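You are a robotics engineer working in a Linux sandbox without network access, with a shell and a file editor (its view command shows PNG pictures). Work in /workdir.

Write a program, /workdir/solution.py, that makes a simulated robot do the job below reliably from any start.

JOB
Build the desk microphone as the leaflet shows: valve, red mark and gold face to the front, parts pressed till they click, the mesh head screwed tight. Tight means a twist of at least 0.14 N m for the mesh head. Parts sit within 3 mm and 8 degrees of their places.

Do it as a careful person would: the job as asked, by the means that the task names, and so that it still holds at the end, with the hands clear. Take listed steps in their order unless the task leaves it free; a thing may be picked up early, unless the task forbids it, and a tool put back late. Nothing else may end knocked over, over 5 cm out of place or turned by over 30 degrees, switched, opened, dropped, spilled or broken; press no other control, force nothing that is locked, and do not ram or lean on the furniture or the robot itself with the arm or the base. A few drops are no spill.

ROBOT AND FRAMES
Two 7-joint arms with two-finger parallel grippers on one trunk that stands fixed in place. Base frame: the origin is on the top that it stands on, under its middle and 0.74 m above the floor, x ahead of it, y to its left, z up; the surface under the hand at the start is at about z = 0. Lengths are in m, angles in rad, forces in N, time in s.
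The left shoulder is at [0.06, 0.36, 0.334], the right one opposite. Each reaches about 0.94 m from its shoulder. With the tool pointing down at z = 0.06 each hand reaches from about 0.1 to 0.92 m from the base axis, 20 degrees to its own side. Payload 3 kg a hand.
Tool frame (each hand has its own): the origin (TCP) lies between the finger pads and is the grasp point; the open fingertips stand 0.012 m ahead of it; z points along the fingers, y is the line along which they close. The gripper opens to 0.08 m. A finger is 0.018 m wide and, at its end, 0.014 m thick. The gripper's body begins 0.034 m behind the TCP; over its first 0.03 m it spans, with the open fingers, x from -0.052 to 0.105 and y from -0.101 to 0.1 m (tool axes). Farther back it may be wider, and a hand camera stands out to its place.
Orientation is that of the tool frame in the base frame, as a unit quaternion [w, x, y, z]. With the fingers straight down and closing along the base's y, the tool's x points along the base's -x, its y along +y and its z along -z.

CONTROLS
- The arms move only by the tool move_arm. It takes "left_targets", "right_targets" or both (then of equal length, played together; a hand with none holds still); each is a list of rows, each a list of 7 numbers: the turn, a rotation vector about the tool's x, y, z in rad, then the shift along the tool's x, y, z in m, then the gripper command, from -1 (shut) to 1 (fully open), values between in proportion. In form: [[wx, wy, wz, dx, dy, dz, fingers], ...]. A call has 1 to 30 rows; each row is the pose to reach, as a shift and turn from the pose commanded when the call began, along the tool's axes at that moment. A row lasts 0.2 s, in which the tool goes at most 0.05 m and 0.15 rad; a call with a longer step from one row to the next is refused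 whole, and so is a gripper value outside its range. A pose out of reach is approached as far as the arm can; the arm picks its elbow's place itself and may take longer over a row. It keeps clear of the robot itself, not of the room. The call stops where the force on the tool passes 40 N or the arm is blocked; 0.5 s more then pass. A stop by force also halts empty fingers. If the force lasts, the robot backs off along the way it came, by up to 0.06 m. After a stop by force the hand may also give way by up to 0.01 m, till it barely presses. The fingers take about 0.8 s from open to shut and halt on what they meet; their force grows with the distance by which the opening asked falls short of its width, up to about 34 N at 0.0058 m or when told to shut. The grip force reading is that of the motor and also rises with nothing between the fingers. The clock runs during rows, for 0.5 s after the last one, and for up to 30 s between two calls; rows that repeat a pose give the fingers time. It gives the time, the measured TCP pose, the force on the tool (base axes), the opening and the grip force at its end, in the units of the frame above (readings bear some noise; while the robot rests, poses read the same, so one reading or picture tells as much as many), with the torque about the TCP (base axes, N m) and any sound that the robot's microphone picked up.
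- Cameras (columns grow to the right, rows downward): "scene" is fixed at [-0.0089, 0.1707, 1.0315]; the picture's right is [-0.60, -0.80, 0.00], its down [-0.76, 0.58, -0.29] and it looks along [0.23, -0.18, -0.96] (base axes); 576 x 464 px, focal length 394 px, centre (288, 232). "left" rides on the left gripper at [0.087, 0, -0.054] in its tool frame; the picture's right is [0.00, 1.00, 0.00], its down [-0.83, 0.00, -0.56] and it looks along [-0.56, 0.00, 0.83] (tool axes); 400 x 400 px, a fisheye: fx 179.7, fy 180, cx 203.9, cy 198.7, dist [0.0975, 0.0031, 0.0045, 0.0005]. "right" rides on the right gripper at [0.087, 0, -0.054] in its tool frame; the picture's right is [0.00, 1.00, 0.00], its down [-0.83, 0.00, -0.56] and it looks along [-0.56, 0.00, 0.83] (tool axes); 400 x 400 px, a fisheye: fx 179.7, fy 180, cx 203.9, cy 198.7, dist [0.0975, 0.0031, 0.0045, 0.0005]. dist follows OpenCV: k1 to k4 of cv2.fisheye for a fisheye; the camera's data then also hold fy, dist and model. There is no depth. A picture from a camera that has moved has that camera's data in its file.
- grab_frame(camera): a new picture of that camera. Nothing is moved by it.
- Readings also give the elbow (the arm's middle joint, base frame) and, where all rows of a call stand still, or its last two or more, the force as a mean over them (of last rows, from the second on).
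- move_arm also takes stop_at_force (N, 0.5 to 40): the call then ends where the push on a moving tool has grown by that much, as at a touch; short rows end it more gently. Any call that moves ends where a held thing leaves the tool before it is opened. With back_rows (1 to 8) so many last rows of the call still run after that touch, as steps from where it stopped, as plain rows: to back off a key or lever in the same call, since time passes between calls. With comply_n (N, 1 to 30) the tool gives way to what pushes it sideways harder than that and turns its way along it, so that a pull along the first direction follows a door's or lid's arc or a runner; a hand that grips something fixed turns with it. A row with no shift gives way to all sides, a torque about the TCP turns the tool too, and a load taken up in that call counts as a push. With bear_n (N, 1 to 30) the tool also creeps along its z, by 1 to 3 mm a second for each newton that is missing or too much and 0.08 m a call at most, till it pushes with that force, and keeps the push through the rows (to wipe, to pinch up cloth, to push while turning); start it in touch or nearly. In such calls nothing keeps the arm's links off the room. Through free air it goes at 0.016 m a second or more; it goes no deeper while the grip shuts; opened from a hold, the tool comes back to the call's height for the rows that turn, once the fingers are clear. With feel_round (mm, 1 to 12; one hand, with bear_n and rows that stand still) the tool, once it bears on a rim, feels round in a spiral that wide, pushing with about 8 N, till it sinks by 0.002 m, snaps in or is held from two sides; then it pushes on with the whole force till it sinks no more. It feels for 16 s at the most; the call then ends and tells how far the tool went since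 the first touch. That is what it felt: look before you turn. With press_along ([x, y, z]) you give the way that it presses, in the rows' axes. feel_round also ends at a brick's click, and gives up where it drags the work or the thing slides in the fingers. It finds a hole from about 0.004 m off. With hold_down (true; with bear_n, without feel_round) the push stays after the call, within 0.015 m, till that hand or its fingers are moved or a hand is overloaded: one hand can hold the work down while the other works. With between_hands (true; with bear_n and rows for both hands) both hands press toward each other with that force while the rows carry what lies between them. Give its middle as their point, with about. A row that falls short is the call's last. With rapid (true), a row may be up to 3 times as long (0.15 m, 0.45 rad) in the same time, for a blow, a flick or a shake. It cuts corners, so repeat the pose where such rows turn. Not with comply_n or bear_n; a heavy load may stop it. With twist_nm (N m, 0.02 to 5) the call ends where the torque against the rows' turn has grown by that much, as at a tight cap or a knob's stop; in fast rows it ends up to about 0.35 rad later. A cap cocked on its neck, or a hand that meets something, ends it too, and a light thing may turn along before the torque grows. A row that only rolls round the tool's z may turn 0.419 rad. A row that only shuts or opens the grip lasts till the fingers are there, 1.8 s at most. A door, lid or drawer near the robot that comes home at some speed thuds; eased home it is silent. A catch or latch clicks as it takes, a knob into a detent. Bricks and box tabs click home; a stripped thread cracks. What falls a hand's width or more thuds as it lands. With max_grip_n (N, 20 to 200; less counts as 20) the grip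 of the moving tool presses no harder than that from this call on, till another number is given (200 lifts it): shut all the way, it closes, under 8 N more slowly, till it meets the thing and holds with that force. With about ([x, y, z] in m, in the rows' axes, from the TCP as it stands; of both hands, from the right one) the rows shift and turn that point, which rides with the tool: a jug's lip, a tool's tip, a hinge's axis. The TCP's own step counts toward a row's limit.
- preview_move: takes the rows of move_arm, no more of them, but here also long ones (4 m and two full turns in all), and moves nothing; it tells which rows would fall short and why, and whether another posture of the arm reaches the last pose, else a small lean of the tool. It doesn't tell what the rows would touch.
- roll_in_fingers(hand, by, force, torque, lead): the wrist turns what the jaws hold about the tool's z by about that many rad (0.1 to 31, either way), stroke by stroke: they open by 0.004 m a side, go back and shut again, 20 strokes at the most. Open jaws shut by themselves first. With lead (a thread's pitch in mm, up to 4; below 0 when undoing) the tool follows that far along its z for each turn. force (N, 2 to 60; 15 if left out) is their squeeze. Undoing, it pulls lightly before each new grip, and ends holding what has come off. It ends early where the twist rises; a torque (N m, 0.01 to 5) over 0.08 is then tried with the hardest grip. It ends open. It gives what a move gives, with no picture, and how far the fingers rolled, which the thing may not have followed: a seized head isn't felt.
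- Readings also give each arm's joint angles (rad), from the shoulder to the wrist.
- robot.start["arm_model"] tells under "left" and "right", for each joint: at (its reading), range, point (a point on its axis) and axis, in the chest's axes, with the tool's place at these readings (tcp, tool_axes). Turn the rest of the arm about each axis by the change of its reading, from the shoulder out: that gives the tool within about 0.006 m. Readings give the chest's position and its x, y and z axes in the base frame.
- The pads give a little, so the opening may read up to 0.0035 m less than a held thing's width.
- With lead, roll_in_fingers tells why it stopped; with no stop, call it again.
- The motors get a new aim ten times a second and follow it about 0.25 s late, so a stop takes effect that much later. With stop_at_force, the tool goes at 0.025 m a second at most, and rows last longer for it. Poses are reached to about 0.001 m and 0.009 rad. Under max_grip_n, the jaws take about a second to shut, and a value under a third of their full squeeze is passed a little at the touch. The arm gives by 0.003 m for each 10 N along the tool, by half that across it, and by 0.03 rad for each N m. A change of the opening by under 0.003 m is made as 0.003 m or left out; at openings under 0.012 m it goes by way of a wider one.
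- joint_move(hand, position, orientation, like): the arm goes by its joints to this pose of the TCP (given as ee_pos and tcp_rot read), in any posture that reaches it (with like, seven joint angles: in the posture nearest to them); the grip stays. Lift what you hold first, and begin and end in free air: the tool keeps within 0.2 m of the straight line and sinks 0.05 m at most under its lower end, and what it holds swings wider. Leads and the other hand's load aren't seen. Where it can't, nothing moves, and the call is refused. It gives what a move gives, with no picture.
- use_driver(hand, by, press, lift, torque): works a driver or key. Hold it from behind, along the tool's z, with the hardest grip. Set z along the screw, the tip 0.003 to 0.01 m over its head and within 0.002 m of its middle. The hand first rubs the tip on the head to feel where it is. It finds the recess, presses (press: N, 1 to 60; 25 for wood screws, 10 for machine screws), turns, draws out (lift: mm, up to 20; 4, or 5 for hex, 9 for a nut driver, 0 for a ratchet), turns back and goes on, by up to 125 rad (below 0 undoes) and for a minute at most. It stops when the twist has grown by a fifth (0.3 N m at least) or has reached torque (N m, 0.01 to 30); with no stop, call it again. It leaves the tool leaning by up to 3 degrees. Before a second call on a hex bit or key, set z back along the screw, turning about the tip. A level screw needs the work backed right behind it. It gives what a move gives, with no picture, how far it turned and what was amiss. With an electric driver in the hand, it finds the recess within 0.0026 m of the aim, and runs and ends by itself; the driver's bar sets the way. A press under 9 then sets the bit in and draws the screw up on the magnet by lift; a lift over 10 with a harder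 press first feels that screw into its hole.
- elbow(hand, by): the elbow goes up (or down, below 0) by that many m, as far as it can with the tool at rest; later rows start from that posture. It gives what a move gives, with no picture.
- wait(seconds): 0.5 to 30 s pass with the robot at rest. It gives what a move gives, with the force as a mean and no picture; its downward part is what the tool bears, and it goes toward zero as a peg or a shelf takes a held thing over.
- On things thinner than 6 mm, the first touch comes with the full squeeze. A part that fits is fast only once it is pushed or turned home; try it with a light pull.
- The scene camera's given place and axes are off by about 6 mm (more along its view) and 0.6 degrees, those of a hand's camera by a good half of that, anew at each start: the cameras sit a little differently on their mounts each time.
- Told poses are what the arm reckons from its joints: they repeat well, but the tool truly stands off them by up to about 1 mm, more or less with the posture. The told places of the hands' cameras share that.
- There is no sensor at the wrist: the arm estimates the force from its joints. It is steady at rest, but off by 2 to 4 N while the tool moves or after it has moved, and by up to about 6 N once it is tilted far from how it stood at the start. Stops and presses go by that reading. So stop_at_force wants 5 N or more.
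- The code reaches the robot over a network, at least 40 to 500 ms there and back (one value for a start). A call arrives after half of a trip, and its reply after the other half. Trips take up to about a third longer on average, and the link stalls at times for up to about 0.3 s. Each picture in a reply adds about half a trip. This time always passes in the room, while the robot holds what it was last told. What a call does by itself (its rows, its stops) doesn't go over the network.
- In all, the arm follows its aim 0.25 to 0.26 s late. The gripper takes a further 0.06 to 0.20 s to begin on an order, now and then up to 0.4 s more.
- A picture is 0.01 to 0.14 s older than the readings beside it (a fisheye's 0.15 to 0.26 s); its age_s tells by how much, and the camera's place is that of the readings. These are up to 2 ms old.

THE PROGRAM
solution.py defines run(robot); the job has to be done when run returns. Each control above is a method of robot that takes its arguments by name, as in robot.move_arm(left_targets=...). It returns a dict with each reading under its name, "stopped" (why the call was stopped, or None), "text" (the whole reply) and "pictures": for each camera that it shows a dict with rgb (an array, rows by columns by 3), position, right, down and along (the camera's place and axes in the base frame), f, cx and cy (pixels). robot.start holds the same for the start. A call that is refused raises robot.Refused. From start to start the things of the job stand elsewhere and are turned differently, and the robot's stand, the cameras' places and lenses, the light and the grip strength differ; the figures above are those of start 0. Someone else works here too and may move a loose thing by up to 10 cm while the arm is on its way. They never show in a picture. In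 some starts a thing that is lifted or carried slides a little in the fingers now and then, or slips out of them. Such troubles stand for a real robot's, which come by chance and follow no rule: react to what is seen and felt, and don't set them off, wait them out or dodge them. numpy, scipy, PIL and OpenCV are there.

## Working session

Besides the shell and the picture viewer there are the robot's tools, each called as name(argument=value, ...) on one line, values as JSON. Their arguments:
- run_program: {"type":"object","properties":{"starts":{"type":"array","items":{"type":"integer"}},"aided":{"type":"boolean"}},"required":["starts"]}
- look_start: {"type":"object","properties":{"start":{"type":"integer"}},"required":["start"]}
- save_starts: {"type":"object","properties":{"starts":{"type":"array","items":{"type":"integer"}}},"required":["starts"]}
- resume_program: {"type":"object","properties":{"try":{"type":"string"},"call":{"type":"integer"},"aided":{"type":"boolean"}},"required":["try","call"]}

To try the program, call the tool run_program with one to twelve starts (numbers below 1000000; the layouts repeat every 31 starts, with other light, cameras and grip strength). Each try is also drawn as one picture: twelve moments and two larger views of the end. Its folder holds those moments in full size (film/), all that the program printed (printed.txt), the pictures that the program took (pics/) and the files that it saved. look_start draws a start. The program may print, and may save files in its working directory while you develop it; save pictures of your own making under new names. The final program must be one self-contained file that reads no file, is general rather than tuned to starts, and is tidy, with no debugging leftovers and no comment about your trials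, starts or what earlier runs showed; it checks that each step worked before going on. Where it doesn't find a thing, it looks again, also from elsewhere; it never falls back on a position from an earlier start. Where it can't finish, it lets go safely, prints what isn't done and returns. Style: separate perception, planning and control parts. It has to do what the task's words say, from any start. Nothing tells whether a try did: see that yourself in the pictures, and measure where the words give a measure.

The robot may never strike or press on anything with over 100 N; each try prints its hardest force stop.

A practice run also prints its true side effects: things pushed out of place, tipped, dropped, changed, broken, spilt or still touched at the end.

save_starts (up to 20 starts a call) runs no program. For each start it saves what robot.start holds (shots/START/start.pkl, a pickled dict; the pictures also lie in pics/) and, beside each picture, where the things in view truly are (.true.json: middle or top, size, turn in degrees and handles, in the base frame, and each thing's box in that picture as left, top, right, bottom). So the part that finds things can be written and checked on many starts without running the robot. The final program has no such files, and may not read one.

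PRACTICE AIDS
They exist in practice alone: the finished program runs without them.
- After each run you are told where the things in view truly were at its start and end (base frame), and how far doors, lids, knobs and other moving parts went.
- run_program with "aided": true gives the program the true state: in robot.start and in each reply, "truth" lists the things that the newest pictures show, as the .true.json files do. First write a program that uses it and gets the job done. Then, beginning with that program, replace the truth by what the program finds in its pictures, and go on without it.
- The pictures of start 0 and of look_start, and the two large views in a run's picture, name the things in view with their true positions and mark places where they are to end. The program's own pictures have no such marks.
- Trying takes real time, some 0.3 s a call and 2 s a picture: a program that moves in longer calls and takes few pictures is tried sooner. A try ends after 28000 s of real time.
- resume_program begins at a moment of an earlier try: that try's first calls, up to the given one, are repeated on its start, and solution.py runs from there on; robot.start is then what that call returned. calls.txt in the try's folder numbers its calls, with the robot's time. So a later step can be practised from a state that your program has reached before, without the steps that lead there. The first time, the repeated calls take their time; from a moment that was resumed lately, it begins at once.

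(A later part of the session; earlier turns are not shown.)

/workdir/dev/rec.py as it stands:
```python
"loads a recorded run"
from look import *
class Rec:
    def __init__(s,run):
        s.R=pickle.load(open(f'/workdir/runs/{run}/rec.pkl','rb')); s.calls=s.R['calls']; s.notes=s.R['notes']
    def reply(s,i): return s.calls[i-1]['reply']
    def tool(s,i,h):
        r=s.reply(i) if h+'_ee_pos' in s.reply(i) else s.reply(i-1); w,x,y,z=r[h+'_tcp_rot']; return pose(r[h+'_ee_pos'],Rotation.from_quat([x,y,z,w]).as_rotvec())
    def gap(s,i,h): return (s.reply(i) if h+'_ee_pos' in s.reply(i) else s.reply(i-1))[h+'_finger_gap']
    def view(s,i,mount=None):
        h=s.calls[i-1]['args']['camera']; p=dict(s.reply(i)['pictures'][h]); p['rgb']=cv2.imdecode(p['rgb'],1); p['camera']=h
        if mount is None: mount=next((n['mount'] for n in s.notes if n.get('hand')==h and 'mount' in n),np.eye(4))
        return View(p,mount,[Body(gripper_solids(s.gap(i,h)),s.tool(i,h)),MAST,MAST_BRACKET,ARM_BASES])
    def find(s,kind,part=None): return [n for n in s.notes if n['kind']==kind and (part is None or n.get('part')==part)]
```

run_program(starts=[147,148,149,150,151,152,153,154,155,156,157,158], aided=true)

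```text
start 147: the program ran to its end; ended at 1000 s after 834 calls; force stops 0; side effects: none; picture: runs/076_start147/film.png
truly, at the start (base frame, m): microphone foot middle [0.237, -0.061, 0.025], turned -95.0 degrees; damper ring middle [0.218, 0.067, 0.005], turned -105.0 degrees; green amplifier board middle [0.32, -0.21, 0.036], turned -90.0 degrees; body sleeve middle [0.215, 0.268, 0.035], turned -70.0 degrees; transformer can middle [0.311, 0.098, 0.016], turned -67.0 degrees; microphone frame middle [0.132, -0.207, 0.041], turned -77.0 degrees; glass valve middle [0.315, -0.275, 0.038], turned -90.0 degrees; head plate middle [0.24, -0.279, 0.011], turned -113.0 degrees; gold capsule middle [0.315, -0.33, 0.037], turned -90.0 degrees; mesh head middle [0.189, 0.181, 0.032], turned -112.0 degrees; cream knob middle [0.288, 0.149, 0.009], turned -86.0 degrees; cream knob middle [0.309, 0.239, 0.009], turned -64.0 degrees; pop screen middle [0.315, -0.405, 0.091], turned -90.0 degrees; microphone leaflet middle [0.527, 0.12, 0.133], turned -105.0 degrees
truly, at the end (base frame, m): microphone foot middle [0.237, -0.062, 0.025], turned -95.0 degrees; damper ring middle [0.249, -0.062, 0.033], turned -125.0 degrees; body sleeve middle [0.25, -0.063, 0.091], turned -90.0 degrees; transformer can middle [0.28, -0.011, 0.045], turned -72.0 degrees; microphone frame middle [0.249, -0.063, 0.079], turned -95.0 degrees; head plate middle [0.249, -0.063, 0.131], turned -96.0 degrees; mesh head middle [0.249, -0.063, 0.167], turned -132.0 degrees; cream knob middle [0.202, -0.004, 0.039], turned -76.0 degrees; cream knob middle [0.193, -0.112, 0.039], turned -114.0 degrees; pop screen middle [0.19, -0.058, 0.115], turned -95.0 degrees
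The microphone is built.

start 148: the program ran to its end; ended at 1242 s after 811 calls; force stops 0; side effects: none; picture: runs/076_start148/film.png
truly, at the start (base frame, m): microphone foot middle [0.279, -0.06, 0.025], turned -79.0 degrees; green amplifier board middle [0.32, -0.21, 0.036], turned -90.0 degrees; body sleeve middle [0.11, 0.131, 0.035], turned -88.0 degrees; transformer can middle [0.331, 0.07, 0.016], turned -106.0 degrees; microphone frame middle [0.108, -0.092, 0.041], turned -103.0 degrees; glass valve middle [0.315, -0.275, 0.038], turned -90.0 degrees; head plate middle [0.209, -0.207, 0.011], turned -60.0 degrees; gold capsule middle [0.315, -0.33, 0.037], turned -90.0 degrees; mesh head middle [0.241, 0.205, 0.032], turned -85.0 degrees; cream knob middle [0.256, 0.077, 0.009], turned -115.0 degrees; cream knob middle [0.338, 0.178, 0.009], turned -98.0 degrees; pop screen middle [0.315, -0.405, 0.091], turned -90.0 degrees; microphone leaflet middle [0.526, 0.081, 0.133], turned -103.0 degrees
truly, at the end (base frame, m): microphone foot middle [0.279, -0.06, 0.025], turned -79.0 degrees; damper ring middle [0.291, -0.057, 0.033], turned -4.0 degrees; body sleeve middle [0.291, -0.057, 0.091], turned -92.0 degrees; transformer can middle [0.305, 0.001, 0.045], turned -110.0 degrees; microphone frame middle [0.29, -0.057, 0.079], turned -78.0 degrees; head plate middle [0.29, -0.057, 0.131], turned -80.0 degrees; mesh head middle [0.29, -0.057, 0.167], turned -104.0 degrees; cream knob middle [0.229, -0.015, 0.039], turned -105.0 degrees; cream knob middle [0.25, -0.121, 0.039], turned -163.0 degrees; pop screen middle [0.233, -0.069, 0.115], turned -78.0 degrees
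Trying again: no longer in its place: frame.
The microphone is built.

start 149: the program ran to its end; ended at 1100 s after 868 calls; force stops 0; side effects: none; picture: runs/076_start149/film.png
truly, at the start (base frame, m): microphone foot middle [0.265, -0.094, 0.025], turned -84.0 degrees; damper ring middle [0.093, -0.064, 0.005], turned -88.0 degrees; green amplifier board middle [0.32, -0.26, 0.036], turned -90.0 degrees; body sleeve middle [0.173, 0.254, 0.035], turned -122.0 degrees; transformer can middle [0.432, -0.089, 0.016], turned -79.0 degrees; microphone frame middle [0.098, -0.224, 0.041], turned -108.0 degrees; glass valve middle [0.315, -0.325, 0.038], turned -90.0 degrees; head plate middle [0.197, -0.348, 0.011], turned -92.0 degrees; gold capsule middle [0.315, -0.38, 0.037], turned -90.0 degrees; mesh head middle [0.114, 0.048, 0.032], turned -95.0 degrees; cream knob middle [0.295, 0.06, 0.009], turned -98.0 degrees; cream knob middle [0.244, 0.19, 0.009], turned -72.0 degrees; pop screen middle [0.315, -0.455, 0.091], turned -90.0 degrees; microphone leaflet middle [0.589, -0.058, 0.133], turned -95.0 degrees
truly, at the end (base frame, m): microphone foot middle [0.265, -0.094, 0.025], turned -84.0 degrees; damper ring middle [0.276, -0.093, 0.033], turned -67.0 degrees; body sleeve middle [0.277, -0.093, 0.091], turned -41.0 degrees; transformer can middle [0.297, -0.037, 0.045], turned -44.0 degrees; microphone frame middle [0.277, -0.093, 0.079], turned -83.0 degrees; head plate middle [0.277, -0.093, 0.131], turned -83.0 degrees; mesh head middle [0.277, -0.093, 0.167], turned -90.0 degrees; cream knob middle [0.231, -0.152, 0.039], turned -121.0 degrees; cream knob middle [0.219, -0.045, 0.039], turned -66.0 degrees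; pop screen middle [0.218, -0.099, 0.115], turned -84.0 degrees
Trying again: the left arm did not get through: the robot refused the move.
The microphone is built.

start 150: the program ran to its end; ended at 1053 s after 850 calls; force stops 0; side effects: none; picture: runs/076_start150/film.png
truly, at the start (base frame, m): microphone foot middle [0.248, -0.068, 0.025], turned -104.0 degrees; damper ring middle [0.117, -0.025, 0.005], turned -96.0 degrees; green amplifier board middle [0.32, -0.21, 0.036], turned -90.0 degrees; body sleeve middle [0.137, 0.144, 0.035], turned -69.0 degrees; transformer can middle [0.32, 0.08, 0.016], turned -92.0 degrees; microphone frame middle [0.246, -0.21, 0.041], turned -93.0 degrees; glass valve middle [0.315, -0.275, 0.038], turned -90.0 degrees; head plate middle [0.152, -0.229, 0.011], turned -71.0 degrees; gold capsule middle [0.315, -0.33, 0.037], turned -90.0 degrees; mesh head middle [0.234, 0.181, 0.032], turned -86.0 degrees; cream knob middle [0.199, 0.12, 0.009], turned -89.0 degrees; cream knob middle [0.254, 0.113, 0.009], turned -107.0 degrees; pop screen middle [0.315, -0.405, 0.091], turned -90.0 degrees; microphone leaflet middle [0.489, 0.052, 0.133], turned -86.0 degrees
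truly, at the end (base frame, m): microphone foot middle [0.249, -0.068, 0.025], turned -104.0 degrees; damper ring middle [0.26, -0.071, 0.033], turned -65.0 degrees; body sleeve middle [0.26, -0.072, 0.091], turned -98.0 degrees; transformer can middle [0.299, -0.025, 0.045], turned -92.0 degrees; microphone frame middle [0.26, -0.071, 0.079], turned -104.0 degrees; head plate middle [0.26, -0.071, 0.131], turned -106.0 degrees; mesh head middle [0.26, -0.071, 0.167], turned -99.0 degrees; cream knob middle [0.197, -0.111, 0.039], turned -147.0 degrees; cream knob middle [0.223, -0.006, 0.039], turned -95.0 degrees; pop screen middle [0.203, -0.056, 0.115], turned -104.0 degrees
Trying again: no longer in its place: left knob.
The microphone is built.

start 151: the program ran to its end; ended at 1145 s after 805 calls; force stops 0; side effects: none; picture: runs/076_start151/film.png
truly, at the start (base frame, m): microphone foot middle [0.266, -0.073, 0.025], turned -100.0 degrees; damper ring middle [0.141, 0.089, 0.005], turned -69.0 degrees; green amplifier board middle [0.32, -0.21, 0.036], turned -90.0 degrees; body sleeve middle [0.129, 0.181, 0.035], turned -63.0 degrees; transformer can middle [0.312, 0.059, 0.016], turned -101.0 degrees; microphone frame middle [0.116, -0.079, 0.041], turned -64.0 degrees; glass valve middle [0.315, -0.275, 0.038], turned -90.0 degrees; head plate middle [0.178, -0.259, 0.011], turned -114.0 degrees; gold capsule middle [0.315, -0.33, 0.037], turned -90.0 degrees; mesh head middle [0.212, 0.174, 0.032], turned -101.0 degrees; cream knob middle [0.238, 0.108, 0.009], turned -76.0 degrees; cream knob middle [0.377, 0.139, 0.009], turned -59.0 degrees; pop screen middle [0.315, -0.405, 0.091], turned -90.0 degrees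; microphone leaflet middle [0.573, -0.052, 0.133], turned -78.0 degrees
truly, at the end (base frame, m): microphone foot middle [0.265, -0.073, 0.025], turned -100.0 degrees; damper ring middle [0.277, -0.076, 0.033], turned 131.0 degrees; body sleeve middle [0.277, -0.076, 0.091], turned -74.0 degrees; transformer can middle [0.313, -0.027, 0.045], turned -126.0 degrees; microphone frame middle [0.277, -0.076, 0.079], turned -101.0 degrees; head plate middle [0.277, -0.076, 0.131], turned -102.0 degrees; mesh head middle [0.277, -0.076, 0.167], turned -126.0 degrees; cream knob middle [0.236, -0.013, 0.039], turned -86.0 degrees; cream knob middle [0.216, -0.119, 0.039], turned -114.0 degrees; pop screen middle [0.219, -0.065, 0.115], turned -100.0 degrees
The microphone is built.

start 152: the program ran to its end; ended at 963 s after 795 calls; force stops 0; side effects: none; picture: runs/076_start152/film.png
truly, at the start (base frame, m): microphone foot middle [0.24, -0.055, 0.025], turned -85.0 degrees; damper ring middle [0.115, 0.057, 0.005], turned -121.0 degrees; green amplifier board middle [0.32, -0.21, 0.036], turned -90.0 degrees; body sleeve middle [0.098, 0.149, 0.035], turned -73.0 degrees; transformer can middle [0.377, 0.035, 0.016], turned -111.0 degrees; microphone frame middle [0.242, -0.192, 0.041], turned -104.0 degrees; glass valve middle [0.315, -0.275, 0.038], turned -90.0 degrees; head plate middle [0.193, -0.316, 0.011], turned -121.0 degrees; gold capsule middle [0.315, -0.33, 0.037], turned -90.0 degrees; mesh head middle [0.237, 0.164, 0.032], turned -93.0 degrees; cream knob middle [0.336, 0.134, 0.009], turned -80.0 degrees; cream knob middle [0.307, 0.203, 0.009], turned -71.0 degrees; pop screen middle [0.315, -0.405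, 0.091], turned -90.0 degrees; microphone leaflet middle [0.545, -0.019, 0.133], turned -84.0 degrees
truly, at the end (base frame, m): microphone foot middle [0.24, -0.055, 0.025], turned -85.0 degrees; damper ring middle [0.253, -0.053, 0.033], turned -55.0 degrees; body sleeve middle [0.253, -0.054, 0.091], turned -128.0 degrees; transformer can middle [0.273, 0.003, 0.045], turned -135.0 degrees; microphone frame middle [0.252, -0.053, 0.079], turned -85.0 degrees; head plate middle [0.252, -0.053, 0.131], turned -90.0 degrees; mesh head middle [0.252, -0.053, 0.167], turned -101.0 degrees; cream knob middle [0.195, -0.005, 0.039], turned -59.0 degrees; cream knob middle [0.206, -0.112, 0.039], turned -83.0 degrees; pop screen middle [0.194, -0.059, 0.115], turned -85.0 degrees
The microphone is built.

start 153: the program ran to its end; ended at 1112 s after 765 calls; force stops 0; side effects: none; picture: runs/076_start153/film.png
truly, at the start (base frame, m): microphone foot middle [0.28, -0.053, 0.025], turned -94.0 degrees; damper ring middle [0.106, 0.054, 0.005], turned -82.0 degrees; green amplifier board middle [0.32, -0.21, 0.036], turned -90.0 degrees; body sleeve middle [0.296, 0.316, 0.035], turned -77.0 degrees; transformer can middle [0.317, 0.063, 0.016], turned -76.0 degrees; microphone frame middle [0.158, -0.119, 0.041], turned -100.0 degrees; glass valve middle [0.315, -0.275, 0.038], turned -90.0 degrees; head plate middle [0.108, -0.231, 0.011], turned -110.0 degrees; gold capsule middle [0.315, -0.33, 0.037], turned -90.0 degrees; mesh head middle [0.22, 0.215, 0.032], turned -111.0 degrees; cream knob middle [0.37, 0.081, 0.009], turned -113.0 degrees; cream knob middle [0.293, 0.194, 0.009], turned -99.0 degrees; pop screen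 middle [0.315, -0.405, 0.091], turned -90.0 degrees; microphone leaflet middle [0.544, -0.095, 0.133], turned -101.0 degrees
truly, at the end (base frame, m): microphone foot middle [0.28, -0.053, 0.025], turned -94.0 degrees; damper ring middle [0.292, -0.053, 0.033], turned -86.0 degrees; body sleeve middle [0.292, -0.054, 0.091], turned -37.0 degrees; transformer can middle [0.322, -0.002, 0.045], turned -81.0 degrees; microphone frame middle [0.292, -0.053, 0.079], turned -95.0 degrees; head plate middle [0.292, -0.053, 0.131], turned -96.0 degrees; mesh head middle [0.292, -0.053, 0.167], turned -131.0 degrees; cream knob middle [0.236, -0.103, 0.039], turned 168.0 degrees; cream knob middle [0.245, 0.004, 0.039], turned -103.0 degrees; pop screen middle [0.233, -0.049, 0.115], turned -94.0 degrees
The microphone is built.

start 154: the program ran to its end; ended at 1168 s after 809 calls; force stops 0; side effects: none; picture: runs/076_start154/film.png
truly, at the start (base frame, m): microphone foot middle [0.252, -0.067, 0.025], turned -72.0 degrees; damper ring middle [0.101, 0.027, 0.005], turned -62.0 degrees; green amplifier board middle [0.32, -0.21, 0.036], turned -90.0 degrees; body sleeve middle [0.218, 0.285, 0.035], turned -98.0 degrees; transformer can middle [0.403, 0.057, 0.016], turned -103.0 degrees; microphone frame middle [0.154, -0.22, 0.041], turned -71.0 degrees; glass valve middle [0.315, -0.275, 0.038], turned -90.0 degrees; head plate middle [0.251, -0.292, 0.011], turned -70.0 degrees; gold capsule middle [0.315, -0.33, 0.037], turned -90.0 degrees; mesh head middle [0.21, 0.177, 0.032], turned -69.0 degrees; cream knob middle [0.282, 0.163, 0.009], turned -90.0 degrees; cream knob middle [0.396, 0.169, 0.009], turned -58.0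 degrees; pop screen middle [0.315, -0.405, 0.091], turned -90.0 degrees; microphone leaflet middle [0.554, 0.01, 0.133], turned -91.0 degrees
truly, at the end (base frame, m): microphone foot middle [0.252, -0.067, 0.025], turned -72.0 degrees; damper ring middle [0.263, -0.063, 0.033], turned -59.0 degrees; body sleeve middle [0.263, -0.064, 0.091], turned -139.0 degrees; transformer can middle [0.271, -0.004, 0.045], turned -130.0 degrees; microphone frame middle [0.263, -0.063, 0.079], turned -71.0 degrees; head plate middle [0.263, -0.063, 0.131], turned -72.0 degrees; mesh head middle [0.263, -0.063, 0.167], turned -75.0 degrees; cream knob middle [0.231, -0.131, 0.039], turned -116.0 degrees; cream knob middle [0.197, -0.028, 0.039], turned -67.0 degrees; pop screen middle [0.207, -0.082, 0.115], turned -72.0 degrees
Trying again: no longer in its place: left knob.
The microphone is built.

start 155: the program ran to its end; ended at 1062 s after 907 calls; force stops 0; side effects: none; picture: runs/076_start155/film.png
truly, at the start (base frame, m): microphone foot middle [0.274, -0.057, 0.025], turned -102.0 degrees; damper ring middle [0.155, 0.012, 0.005], turned -91.0 degrees; green amplifier board middle [0.32, -0.21, 0.036], turned -90.0 degrees; body sleeve middle [0.284, 0.291, 0.035], turned -117.0 degrees; transformer can middle [0.355, 0.098, 0.016], turned -99.0 degrees; microphone frame middle [0.089, -0.082, 0.041], turned -71.0 degrees; glass valve middle [0.315, -0.275, 0.038], turned -90.0 degrees; head plate middle [0.208, -0.268, 0.011], turned -51.0 degrees; gold capsule middle [0.315, -0.33, 0.037], turned -90.0 degrees; mesh head middle [0.121, 0.18, 0.032], turned -54.0 degrees; cream knob middle [0.183, 0.081, 0.009], turned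 -75.0 degrees; cream knob middle [0.214, 0.228, 0.009], turned -123.0 degrees; pop screen middle [0.315, -0.405, 0.091], turned -90.0 degrees; microphone leaflet middle [0.517, -0.006, 0.133], turned -94.0 degrees
truly, at the end (base frame, m): microphone foot middle [0.274, -0.057, 0.025], turned -102.0 degrees; damper ring middle [0.285, -0.06, 0.033], turned -73.0 degrees; body sleeve middle [0.285, -0.059, 0.091], turned -128.0 degrees; transformer can middle [0.322, -0.012, 0.045], turned -95.0 degrees; microphone frame middle [0.285, -0.059, 0.079], turned -102.0 degrees; head plate middle [0.285, -0.059, 0.131], turned -102.0 degrees; mesh head middle [0.285, -0.059, 0.167], turned -82.0 degrees; cream knob middle [0.246, 0.004, 0.039], turned -72.0 degrees; cream knob middle [0.224, -0.101, 0.039], turned 119.0 degrees; pop screen middle [0.228, -0.047, 0.115], turned -102.0 degrees
The microphone is built.

start 156: the program ran to its end; ended at 1184 s after 862 calls; force stops 0; side effects: none; picture: runs/076_start156/film.png
truly, at the start (base frame, m): microphone foot middle [0.242, -0.073, 0.025], turned -102.0 degrees; damper ring middle [0.239, 0.064, 0.005], turned -109.0 degrees; green amplifier board middle [0.32, -0.21, 0.036], turned -90.0 degrees; body sleeve middle [0.275, 0.286, 0.035], turned -70.0 degrees; transformer can middle [0.366, 0.065, 0.016], turned -113.0 degrees; microphone frame middle [0.176, -0.217, 0.041], turned -88.0 degrees; glass valve middle [0.315, -0.275, 0.038], turned -90.0 degrees; head plate middle [0.224, -0.315, 0.011], turned -97.0 degrees; gold capsule middle [0.315, -0.33, 0.037], turned -90.0 degrees; mesh head middle [0.221, 0.169, 0.032], turned -109.0 degrees; cream knob middle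 [0.283, 0.163, 0.009], turned -87.0 degrees; cream knob middle [0.374, 0.178, 0.009], turned -56.0 degrees; pop screen middle [0.315, -0.405, 0.091], turned -90.0 degrees; microphone leaflet middle [0.545, 0.114, 0.133], turned -103.0 degrees
truly, at the end (base frame, m): microphone foot middle [0.242, -0.073, 0.025], turned -102.0 degrees; damper ring middle [0.254, -0.076, 0.033], turned -121.0 degrees; body sleeve middle [0.254, -0.076, 0.091], turned -81.0 degrees; transformer can middle [0.291, -0.029, 0.045], turned -141.0 degrees; microphone frame middle [0.254, -0.076, 0.079], turned -102.0 degrees; head plate middle [0.254, -0.076, 0.131], turned -103.0 degrees; mesh head middle [0.254, -0.076, 0.167], turned -131.0 degrees; cream knob middle [0.192, -0.118, 0.039], turned -145.0 degrees; cream knob middle [0.214, -0.012, 0.039], turned -39.0 degrees; pop screen middle [0.196, -0.064, 0.115], turned -102.0 degrees
Trying again: no longer in its place: mesh head.
The microphone is built.

start 157: the program ran to its end; ended at 1208 s after 845 calls; force stops 0; side effects: none; picture: runs/076_start157/film.png
truly, at the start (base frame, m): microphone foot middle [0.232, -0.063, 0.025], turned -112.0 degrees; damper ring middle [0.224, 0.118, 0.005], turned -101.0 degrees; green amplifier board middle [0.32, -0.21, 0.036], turned -90.0 degrees; body sleeve middle [0.341, 0.292, 0.035], turned -88.0 degrees; transformer can middle [0.291, 0.107, 0.016], turned -114.0 degrees; microphone frame middle [0.178, -0.22, 0.041], turned -95.0 degrees; glass valve middle [0.315, -0.275, 0.038], turned -90.0 degrees; head plate middle [0.253, -0.341, 0.011], turned -113.0 degrees; gold capsule middle [0.315, -0.33, 0.037], turned -90.0 degrees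; mesh head middle [0.143, 0.101, 0.032], turned -73.0 degrees; cream knob middle [0.338, 0.09, 0.009], turned -83.0 degrees; cream knob middle [0.177, 0.263, 0.009], turned -79.0 degrees; pop screen middle [0.315, -0.405, 0.091], turned -90.0 degrees; microphone leaflet middle [0.5, -0.019, 0.133], turned -100.0 degrees
truly, at the end (base frame, m): microphone foot middle [0.232, -0.063, 0.025], turned -112.0 degrees; damper ring middle [0.243, -0.067, 0.033], turned -93.0 degrees; body sleeve middle [0.243, -0.067, 0.091], turned -95.0 degrees; transformer can middle [0.287, -0.027, 0.045], turned -142.0 degrees; microphone frame middle [0.243, -0.068, 0.079], turned -111.0 degrees; head plate middle [0.243, -0.068, 0.131], turned -114.0 degrees; mesh head middle [0.243, -0.068, 0.167], turned -94.0 degrees; cream knob middle [0.215, 0.002, 0.039], turned -76.0 degrees; cream knob middle [0.175, -0.098, 0.039], turned -162.0 degrees; pop screen middle [0.188, -0.045, 0.115], turned -111.0 degrees
Trying again: no longer in its place: transformer can.
The microphone is built.

start 158: the program ran to its end; ended at 1306 s after 875 calls; force stops 0; side effects: none; picture: runs/076_start158/film.png
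truly, at the start (base frame, m): microphone foot middle [0.307, -0.051, 0.025], turned -70.0 degrees; damper ring middle [0.222, 0.109, 0.005], turned -87.0 degrees; green amplifier board middle [0.32, -0.21, 0.036], turned -90.0 degrees; body sleeve middle [0.307, 0.308, 0.035], turned -79.0 degrees; transformer can middle [0.355, 0.108, 0.016], turned -69.0 degrees; microphone frame middle [0.106, -0.142, 0.041], turned -89.0 degrees; glass valve middle [0.315, -0.275, 0.038], turned -90.0 degrees; head plate middle [0.15, -0.241, 0.011], turned -99.0 degrees; gold capsule middle [0.315, -0.33, 0.037], turned -90.0 degrees; mesh head middle [0.135, 0.064, 0.032], turned -103.0 degrees; cream knob middle [0.249, 0.172, 0.009], turned -57.0 degrees; cream knob middle [0.295, 0.227, 0.009], turned -84.0 degrees; pop screen middle [0.315, -0.405, 0.091], turned -90.0 degrees; microphone leaflet middle [0.593, -0.114, 0.133], turned -88.0 degrees
truly, at the end (base frame, m): microphone foot middle [0.307, -0.05, 0.025], turned -70.0 degrees; damper ring middle [0.318, -0.047, 0.033], turned -112.0 degrees; body sleeve middle [0.318, -0.046, 0.091], turned -73.0 degrees; transformer can middle [0.324, 0.013, 0.045], turned -78.0 degrees; microphone frame middle [0.318, -0.046, 0.079], turned -69.0 degrees; head plate middle [0.318, -0.047, 0.131], turned -70.0 degrees; mesh head middle [0.318, -0.047, 0.167], turned -98.0 degrees; cream knob middle [0.251, -0.013, 0.039], turned -38.0 degrees; cream knob middle [0.288, -0.115, 0.039], turned -85.0 degrees; pop screen middle [0.263, -0.066, 0.115], turned -70.0 degrees
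Trying again: no longer in its place: right knob.
The microphone is built.
```

```bash
cd /workdir; ls; wc -l src/*; dev/S 076 200 | head -80
```

```text
dev
pics
runs
shots
solution.py
src
start0
    28 src/0_head.py
   225 src/1_geometry.py
   212 src/2_kit.py
   392 src/3_perception.py
   465 src/4_planning.py
   170 src/5_control.py
   975 src/6_job.py
  2467 total
== 076_start147 834 1000 real 1207 s, cpu 70 s
705 0 strokes 18 nudges 11 max off 0.4 17.6:10N:-3 18.2:6N:-2 18.4:13N:1 18.6:7N:12 18.7:13N:18 18.8:14N:24 18.9:11N:15 19.0:9N:19 foot -95.0/0/0 plate -96.0/120/0 head -132.0/135/0
705 0 mark [0. 0. 0.] [0. 0. -0.9]
== 076_start148 811 1242 real 1344 s, cpu 70 s
137 0 TROUBLE no longer in its place: frame
679 0 strokes 18 nudges 4 max off 0.4 17.6:11N:6 18.2:12N:1 18.4:8N:0 18.6:11N:13 18.7:10N:17 18.8:10N:14 18.9:12N:25 19.0:14N:26 foot -79.0/0/0 plate -80.0/120/0 head -104.0/135/0
679 0 mark [0. 0. 0.] [0. 0. -0.5]
SLIDES; 241 valve [-0.6  1.9  0. ] t0
== 076_start149 868 1100 real 1225 s, cpu 76 s
348 0 REFUSED joint_move it found no way there; nothing moved
352 0 REFUSED joint_move it found no way there; nothing moved
352 0 TROUBLE the left arm did not get through: the robot refused the move
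749 0 strokes 20 nudges 13 max off 0.5 18.4:10N:3 18.6:13N:-4 18.8:9N:24 18.9:9N:13 19.0:11N:28 19.1:12N:14 19.2:11N:7 19.4:10N:37 foot -84.0/0/0 plate -83.0/120/0 head -90.0/135/0
749 0 mark [0. 0. 0.] [0. 0. -0.2]
== 076_start150 850 1053 real 1182 s, cpu 69 s
705 0 strokes 21 nudges 8 max off 0.6 18.6:10N:9 18.7:12N:15 18.8:10N:17 18.9:10N:14 19.0:9N:13 19.1:9N:11 19.2:9N:15 19.3:9N:17 foot -104.0/0/0 plate -106.0/120/0 head -99.0/135/0
705 0 mark [0. -0. 0.] [0. 0. -0.8]
720 898 TROUBLE no longer in its place: left knob
== 076_start151 805 1144 real 1283 s, cpu 66 s
684 0 strokes 23 nudges 2 max off 0.5 18.7:10N:14 18.8:7N:13 18.9:11N:11 19.0:12N:12 19.1:16N:36 19.2:12N:6 19.4:11N:21 19.5:12N:26 foot -100.0/0/0 plate -102.0/120/0 head -126.0/135/0
684 0 mark [0. -0. 0.] [0. 0. -3.4]
== 076_start152 795 963 real 1187 s, cpu 64 s
655 0 strokes 17 nudges 5 max off 0.4 16.0:7N:-2 17.6:10N:-4 18.2:10N:-3 18.4:12N:3 18.6:10N:9 18.7:13N:22 18.8:9N:25 18.9:9N:27 foot -85.0/0/0 plate -90.0/120/0 head -101.0/135/0
655 0 mark [0. 0. 0.] [0. 0. -5.8]
SLIDES; 312 plate [ 0.7 -0.5  2. ] t0; 315 plate [ 0.2 -1.   2.1] t0
== 076_start153 765 1111 real 1213 s, cpu 67 s
635 0 strokes 17 nudges 2 max off 0.5 16.0:12N:-2 17.6:12N:0 18.2:9N:-1 18.4:12N:1 18.6:9N:8 18.8:12N:23 18.9:9N:24 19.0:9N:23 foot -95.0/0/0 plate -96.0/120/0 head -131.0/135/0
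635 0 mark [0. 0. 0.] [0. 0. -2.]
== 076_start154 809 1168 real 1360 s, cpu 64 s
665 0 strokes 16 nudges 0 max off 0.5 14.4:10N:-3 16.0:11N:1 17.6:11N:-4 18.2:11N:-1 18.4:11N:5 18.6:10N:23 18.7:11N:18 18.8:11N:23 foot -72.0/0/0 plate -73.0/120/0 head -75.0/135/0
665 0 mark [0. 0. 0.] [0. 0. 1.]
680 989 TROUBLE no longer in its place: left knob
== 076_start155 907 1062 real 1254 s, cpu 69 s
769 0 strokes 18 nudges 2 max off 0.6 17.6:13N:1 18.2:13N:-12 18.4:8N:2 18.6:10N:13 18.7:8N:10 18.8:10N:15 18.9:13N:25 19.0:13N:25 foot -102.0/0/0 plate -102.0/120/0 head -82.0/135/0
769 0 mark [0. 0. 0.] [0. 0. -1.]
828 0 REFUSED joint_move it found no way there; nothing moved
== 076_start156 862 1184 real 1320 s, cpu 72 s
 66 0 TROUBLE no longer in its place: mesh head
739 0 strokes 17 nudges 5 max off 0.5 16.0:14N:-3 17.6:11N:-1 18.2:10N:0 18.4:8N:-1 18.6:14N:8 18.8:8N:16 18.9:14N:26 19.0:10N:29 foot -102.0/0/0 plate -103.0/120/0 head -131.0/135/0
739 0 mark [-0. -0. 0.] [0. 0. -0.5]
SLIDES; 298 valve [-1.7  0.7  0.1] t0
== 076_start157 845 1208 real 1387 s, cpu 71 s
101 172 TROUBLE no longer in its place: transformer can
704 0 strokes 19 nudges 4 max off 0.8 18.2:13N:5 18.4:10N:1 18.6:13N:12 18.7:10N:4 18.9:9N:24 19.0:13N:27 19.1:14N:11 19.2:14N:33 foot -112.0/0/0 plate -114.0/120/0 head -94.0/135/0
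704 0 mark [0. 0. 0.] [0. 0. -0.4]
766 0 REFUSED joint_move it found no way there; nothing moved
== 076_start158 875 1306 real 1420 s, cpu 69 s
585 888 ~ move_arm heard: pop
715 0 strokes 21 nudges 3 max off 1.3 18.4:21N:2 18.6:16N:7 18.8:17N:24 18.9:10N:13 19.0:10N:6 19.2:11N:26 19.3:11N:7 19.5:10N:23 foot -70.0/0/0 plate -70.0/120/0 head -98.0/135/0
715 0 mark [-0. 0. 0.] [0. 0. -2.3]
785 1171 TROUBLE no longer in its place: right knob
SLIDES; 735 knob [ 0.5 -0.4  1.8] t0; 807 knob [-2.  -0.8  0.7] t0; 811 knob [-2.  -0.9  1.4] t0
```

```bash
cd /workdir; dev/L 076_start152 220 | sed -n 1,200p | grep -n -i -E "plate|mark|SLID" | head -60; cat dev/q9.py
```

```text
2: 6 0 landmarks [239. -57.8 0.] [0. 0. 5.4] 0.87 [312.8 -303.4 0.] [0. 0. 0.] 0.61 0.45 [546. -20. 0.] [0. 0. 6.]
10: 47 0 search head plate [193.1 -315. 0.] [0. 0. -31.3] 0.82 0.72 1
24: 72 0 TRUE SLIDE [-0.4 -0.3 -0.3] tilt 1
25: 72 0 held [-1. 0.4 1.] [-0. 0. 0.] 0.74 slid [1.3 -0.1 -2.1] [-0.7 -2.6 -0.] 0.92
26: 75 0 TRUE SLIDE [-0.2 -0.8 0.4] tilt 1
27: 75 0 held [-0.7 0. 0.6] [-0. 0.1 -0.] 0.84 slid [0.4 -0.1 -0.7] [-0.3 -1. -0.] 0.85
29: 79 0 TRUE SLIDE [-0.4 -0.4 -0.3] tilt 1
30: 79 0 held [-0.4 0.1 0.8] [-0. 0.1 -0.] 0.77 slid [1. -0.2 -1.8] [-0.4 -1.4 -0.] 0.87
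43:112 0 TRUE SLIDE [0.8 0.6 -0.3] tilt 0
44:112 0 held [-0.3 0.2 -0.7] [0. 0.1 0.] 0.91 slid [-0.3 0.2 -0.] [0.4 0.7 0.] 0.92
45:115 0 TRUE SLIDE [0.6 0.5 -0.1] tilt 0
46:115 0 held [-0.6 -0.3 -0.6] [-0. 0.2 -0.] 0.93 slid [-0.6 0.4 0.1] [0.6 1. 0.] 0.93
48:119 0 TRUE SLIDE [0.2 0.4 0.] tilt 0
49:119 0 held [-0.5 -0.3 -0.5] [-0. 0.2 -0.] 0.93 slid [-0.4 0.2 0.1] [0.3 0.6 0.] 0.93
63:150 0 TRUE SLIDE [-0.2 -0.1 -0.5] tilt 0
64:150 0 held [-0.4 0.5 0.2] [0. -0.2 -0.] 0.79 slid [1. 0. -0.7] [0. -0.9 0.] 0.84
65:153 0 TRUE SLIDE [-0.6 0.3 0.2] tilt 0
66:153 0 held [-0.6 0.8 0.2] [0. -0. -0.] 0.83 slid [1.9 -0.1 -1.7] [-0. -1.4 -0.] 0.83
68:157 0 TRUE SLIDE [0.1 -0. -0.5] tilt 0
69:157 0 held [-0.4 0.7 0.2] [0. -0. -0.] 0.80 slid [1.2 -0. -0.8] [-0. -1. 0.] 0.82
84:192 0 TRUE SLIDE [0.1 0.3 -0.2] tilt 0
85:192 0 held [0.2 -0.9 0.2] [0. 0. -0.] 0.48 slid [0. 0. 0.] [0. -0. 0.] 0.48
86:195 0 TRUE SLIDE [0.4 0.5 -0.] tilt 0
87:195 0 held [0.2 -0.6 0.2] [0. 0. -0.] 0.88 slid [0. 0. -0.] [-0. 0. -0.] 0.88
90:199 0 TRUE SLIDE [0.5 0. 0.4] tilt 0
91:199 0 held [0.1 -0.8 0.1] [0. 0. -0.] 0.86 slid [0. -0. 0.] [-0. 0. -0.] 0.86
105:227 0 TRUE SLIDE [-0.2 -0.2 0.5] tilt 0
106:227 0 held [0.4 0.1 0.4] [-0. -0. 0.] 0.70 slid [0. 0. 0.] [0. -0. -0.] 0.70
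107:231 0 TRUE SLIDE [-0.8 0.5 0.8] tilt 0
108:231 0 held [0.3 -0.1 0.3] [0. -0. -0.] 0.31 slid [0. -0. -0.] [-0. 0. -0.] 0.31
111:235 0 TRUE SLIDE [-0.7 -0. -0.] tilt 0
112:235 0 held [0.5 -0. 0.4] [0. 0. -0.] 0.34 slid [-0. 0. 0.] [-0. 0. 0.] 0.34
130:273 0 TRUE SLIDE [-0.1 0.4 0.4] tilt 0
131:273 0 held [-0.3 -0.1 0.4] [0. 0.3 0.] 0.85 slid [-0. -0. -0.1] [-0. -0. -0.] 0.84
132:277 0 TRUE SLIDE [-0.8 -0.2 -0.2] tilt 0
133:277 0 held [-0.6 0.1 0.5] [0.1 0.3 0.] 0.69 slid [0.1 -0. -0.2] [0. -0.2 -0.] 0.69
136:280 0 TRUE SLIDE [-0.8 -0.5 0.7] tilt 0
137:280 0 held [-0.9 -0. 0.6] [0. 0.3 -0.] 0.73 slid [0.1 -0. -0.2] [0. -0.2 -0.] 0.72
145:293 0 ----- fit the head plate
146:293 0 plan head plate left cost 4.91 pitch 20 [1. 0.8 0.3 1.6 0.2 0.8 -1.7] slack 3
147:301 0 check head plate [192.8 -314.7 0.] [0. 0. -30.9] 0.84 103
149:305 0 check head plate [192.6 -314.7 0.] [0. 0. -30.7] 0.77 136
153:312 0 TRUE SLIDE [0.7 -0.5 2.] tilt 0
154:312 0 held [0.9 -0.3 0.8] [-0. 0.3 0.] 0.63 slid [0.3 0.4 0.] [0.2 -0.2 -0.] 0.68
156:315 0 TRUE SLIDE [0.2 -1. 2.1] tilt 0
157:315 0 held [0.8 -0.4 0.7] [-0. 0.3 0.] 0.65 slid [0.4 0.4 0.] [0.2 -0.2 -0.] 0.66
161:319 0 TRUE SLIDE [0.6 -1.1 1.5] tilt 0
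162:319 0 held [1.2 -0.4 0.8] [-0. 0.3 0.] 0.65 slid [-0.6 -0.5 -0.2] [-0. 0. -0.] 0.69
179:354 0 TRUE SLIDE [-0. -0. 0.9] tilt 0
180:354 0 held [0.5 -0.4 0.1] [0. 0. -0.] 0.61 slid [0. 0. 0.] [0. -0. 0.] 0.61
181:357 0 TRUE SLIDE [-0.1 0.5 0.2] tilt 0
182:357 0 held [-0.1 -0.5 0.1] [0. 0. -0.] 0.68 slid [0. 0. 0.] [0. -0. 0.] 0.68
184:357 0 base head plate [0. 0.8 0.] [0. 0. 0.] 0.82 85
185:361 0 TRUE SLIDE [-0.3 0.9 0.1] tilt 0
186:361 0 held [-0. -0.4 0.1] [0. 0. -0.] 0.61 slid [0. -0. 0.] [-0. -0. 0.] 0.61
188:361 0 base head plate [-0. 0.5 0.] [0. 0. 0.] 0.81 78
from rec import *
import glob
rows=[]; ims=[]
for f in sorted(glob.glob('/workdir/runs/06[56]*/rec.pkl')+glob.glob('/workdir/runs/074*/rec.pkl')):
    run=f.split('/')[-2]; R=Rec(run); G=R.find('gripped','head plate')
    if not G: continue
    g=G[-1]; S=[n for n in R.find('standing','head plate') if n['call']<g['call']][-2:]; Ld=[n for n in R.find('load','head plate') if n['call']>g['call']][:3]
    e=[]
    for n in S+Ld:
        i=n['call']; ts=[t for t in R.reply(i).get('truth') or [] if t['name']=='head plate']
        v=R.view(i,n['mount'])
        P=fit_near(v,PLATE,n['place']).pose if n['kind']=='standing' else R.tool(i,n['hand'])@fit_held(v,PLATE.at(g['held']),R.tool(i,n['hand'])).pose
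        T=marked_turn([v],P)
        e.append(np.nan if T is None or not ts else math.degrees(wrapped(yaw_of(T)-math.radians(ts[0]['yaw']+90))))
        if run[-3:] in('137','117','140') and n in (S[0],Ld[-1]) and T is not None: ims.append(virt(v,carried(T,UP*0.018),0.035,200,bodies=[carried(T,RED_MARKS)]))
    head=math.degrees(yaw_of(inverse(g['held'])))
    if len(e)==5: rows.append(e); print(run[-3:],np.array(e).round(1),'%.0f'%head,end=' | ')
r=np.array(rows); print('\n',np.nanmean(r,0).round(2),np.nanstd(r,0).round(2)); m=np.nanmean(r[:,[0,4]],1); print(m.mean(),m.std(),np.abs(m).max())
show(row(ims))
```

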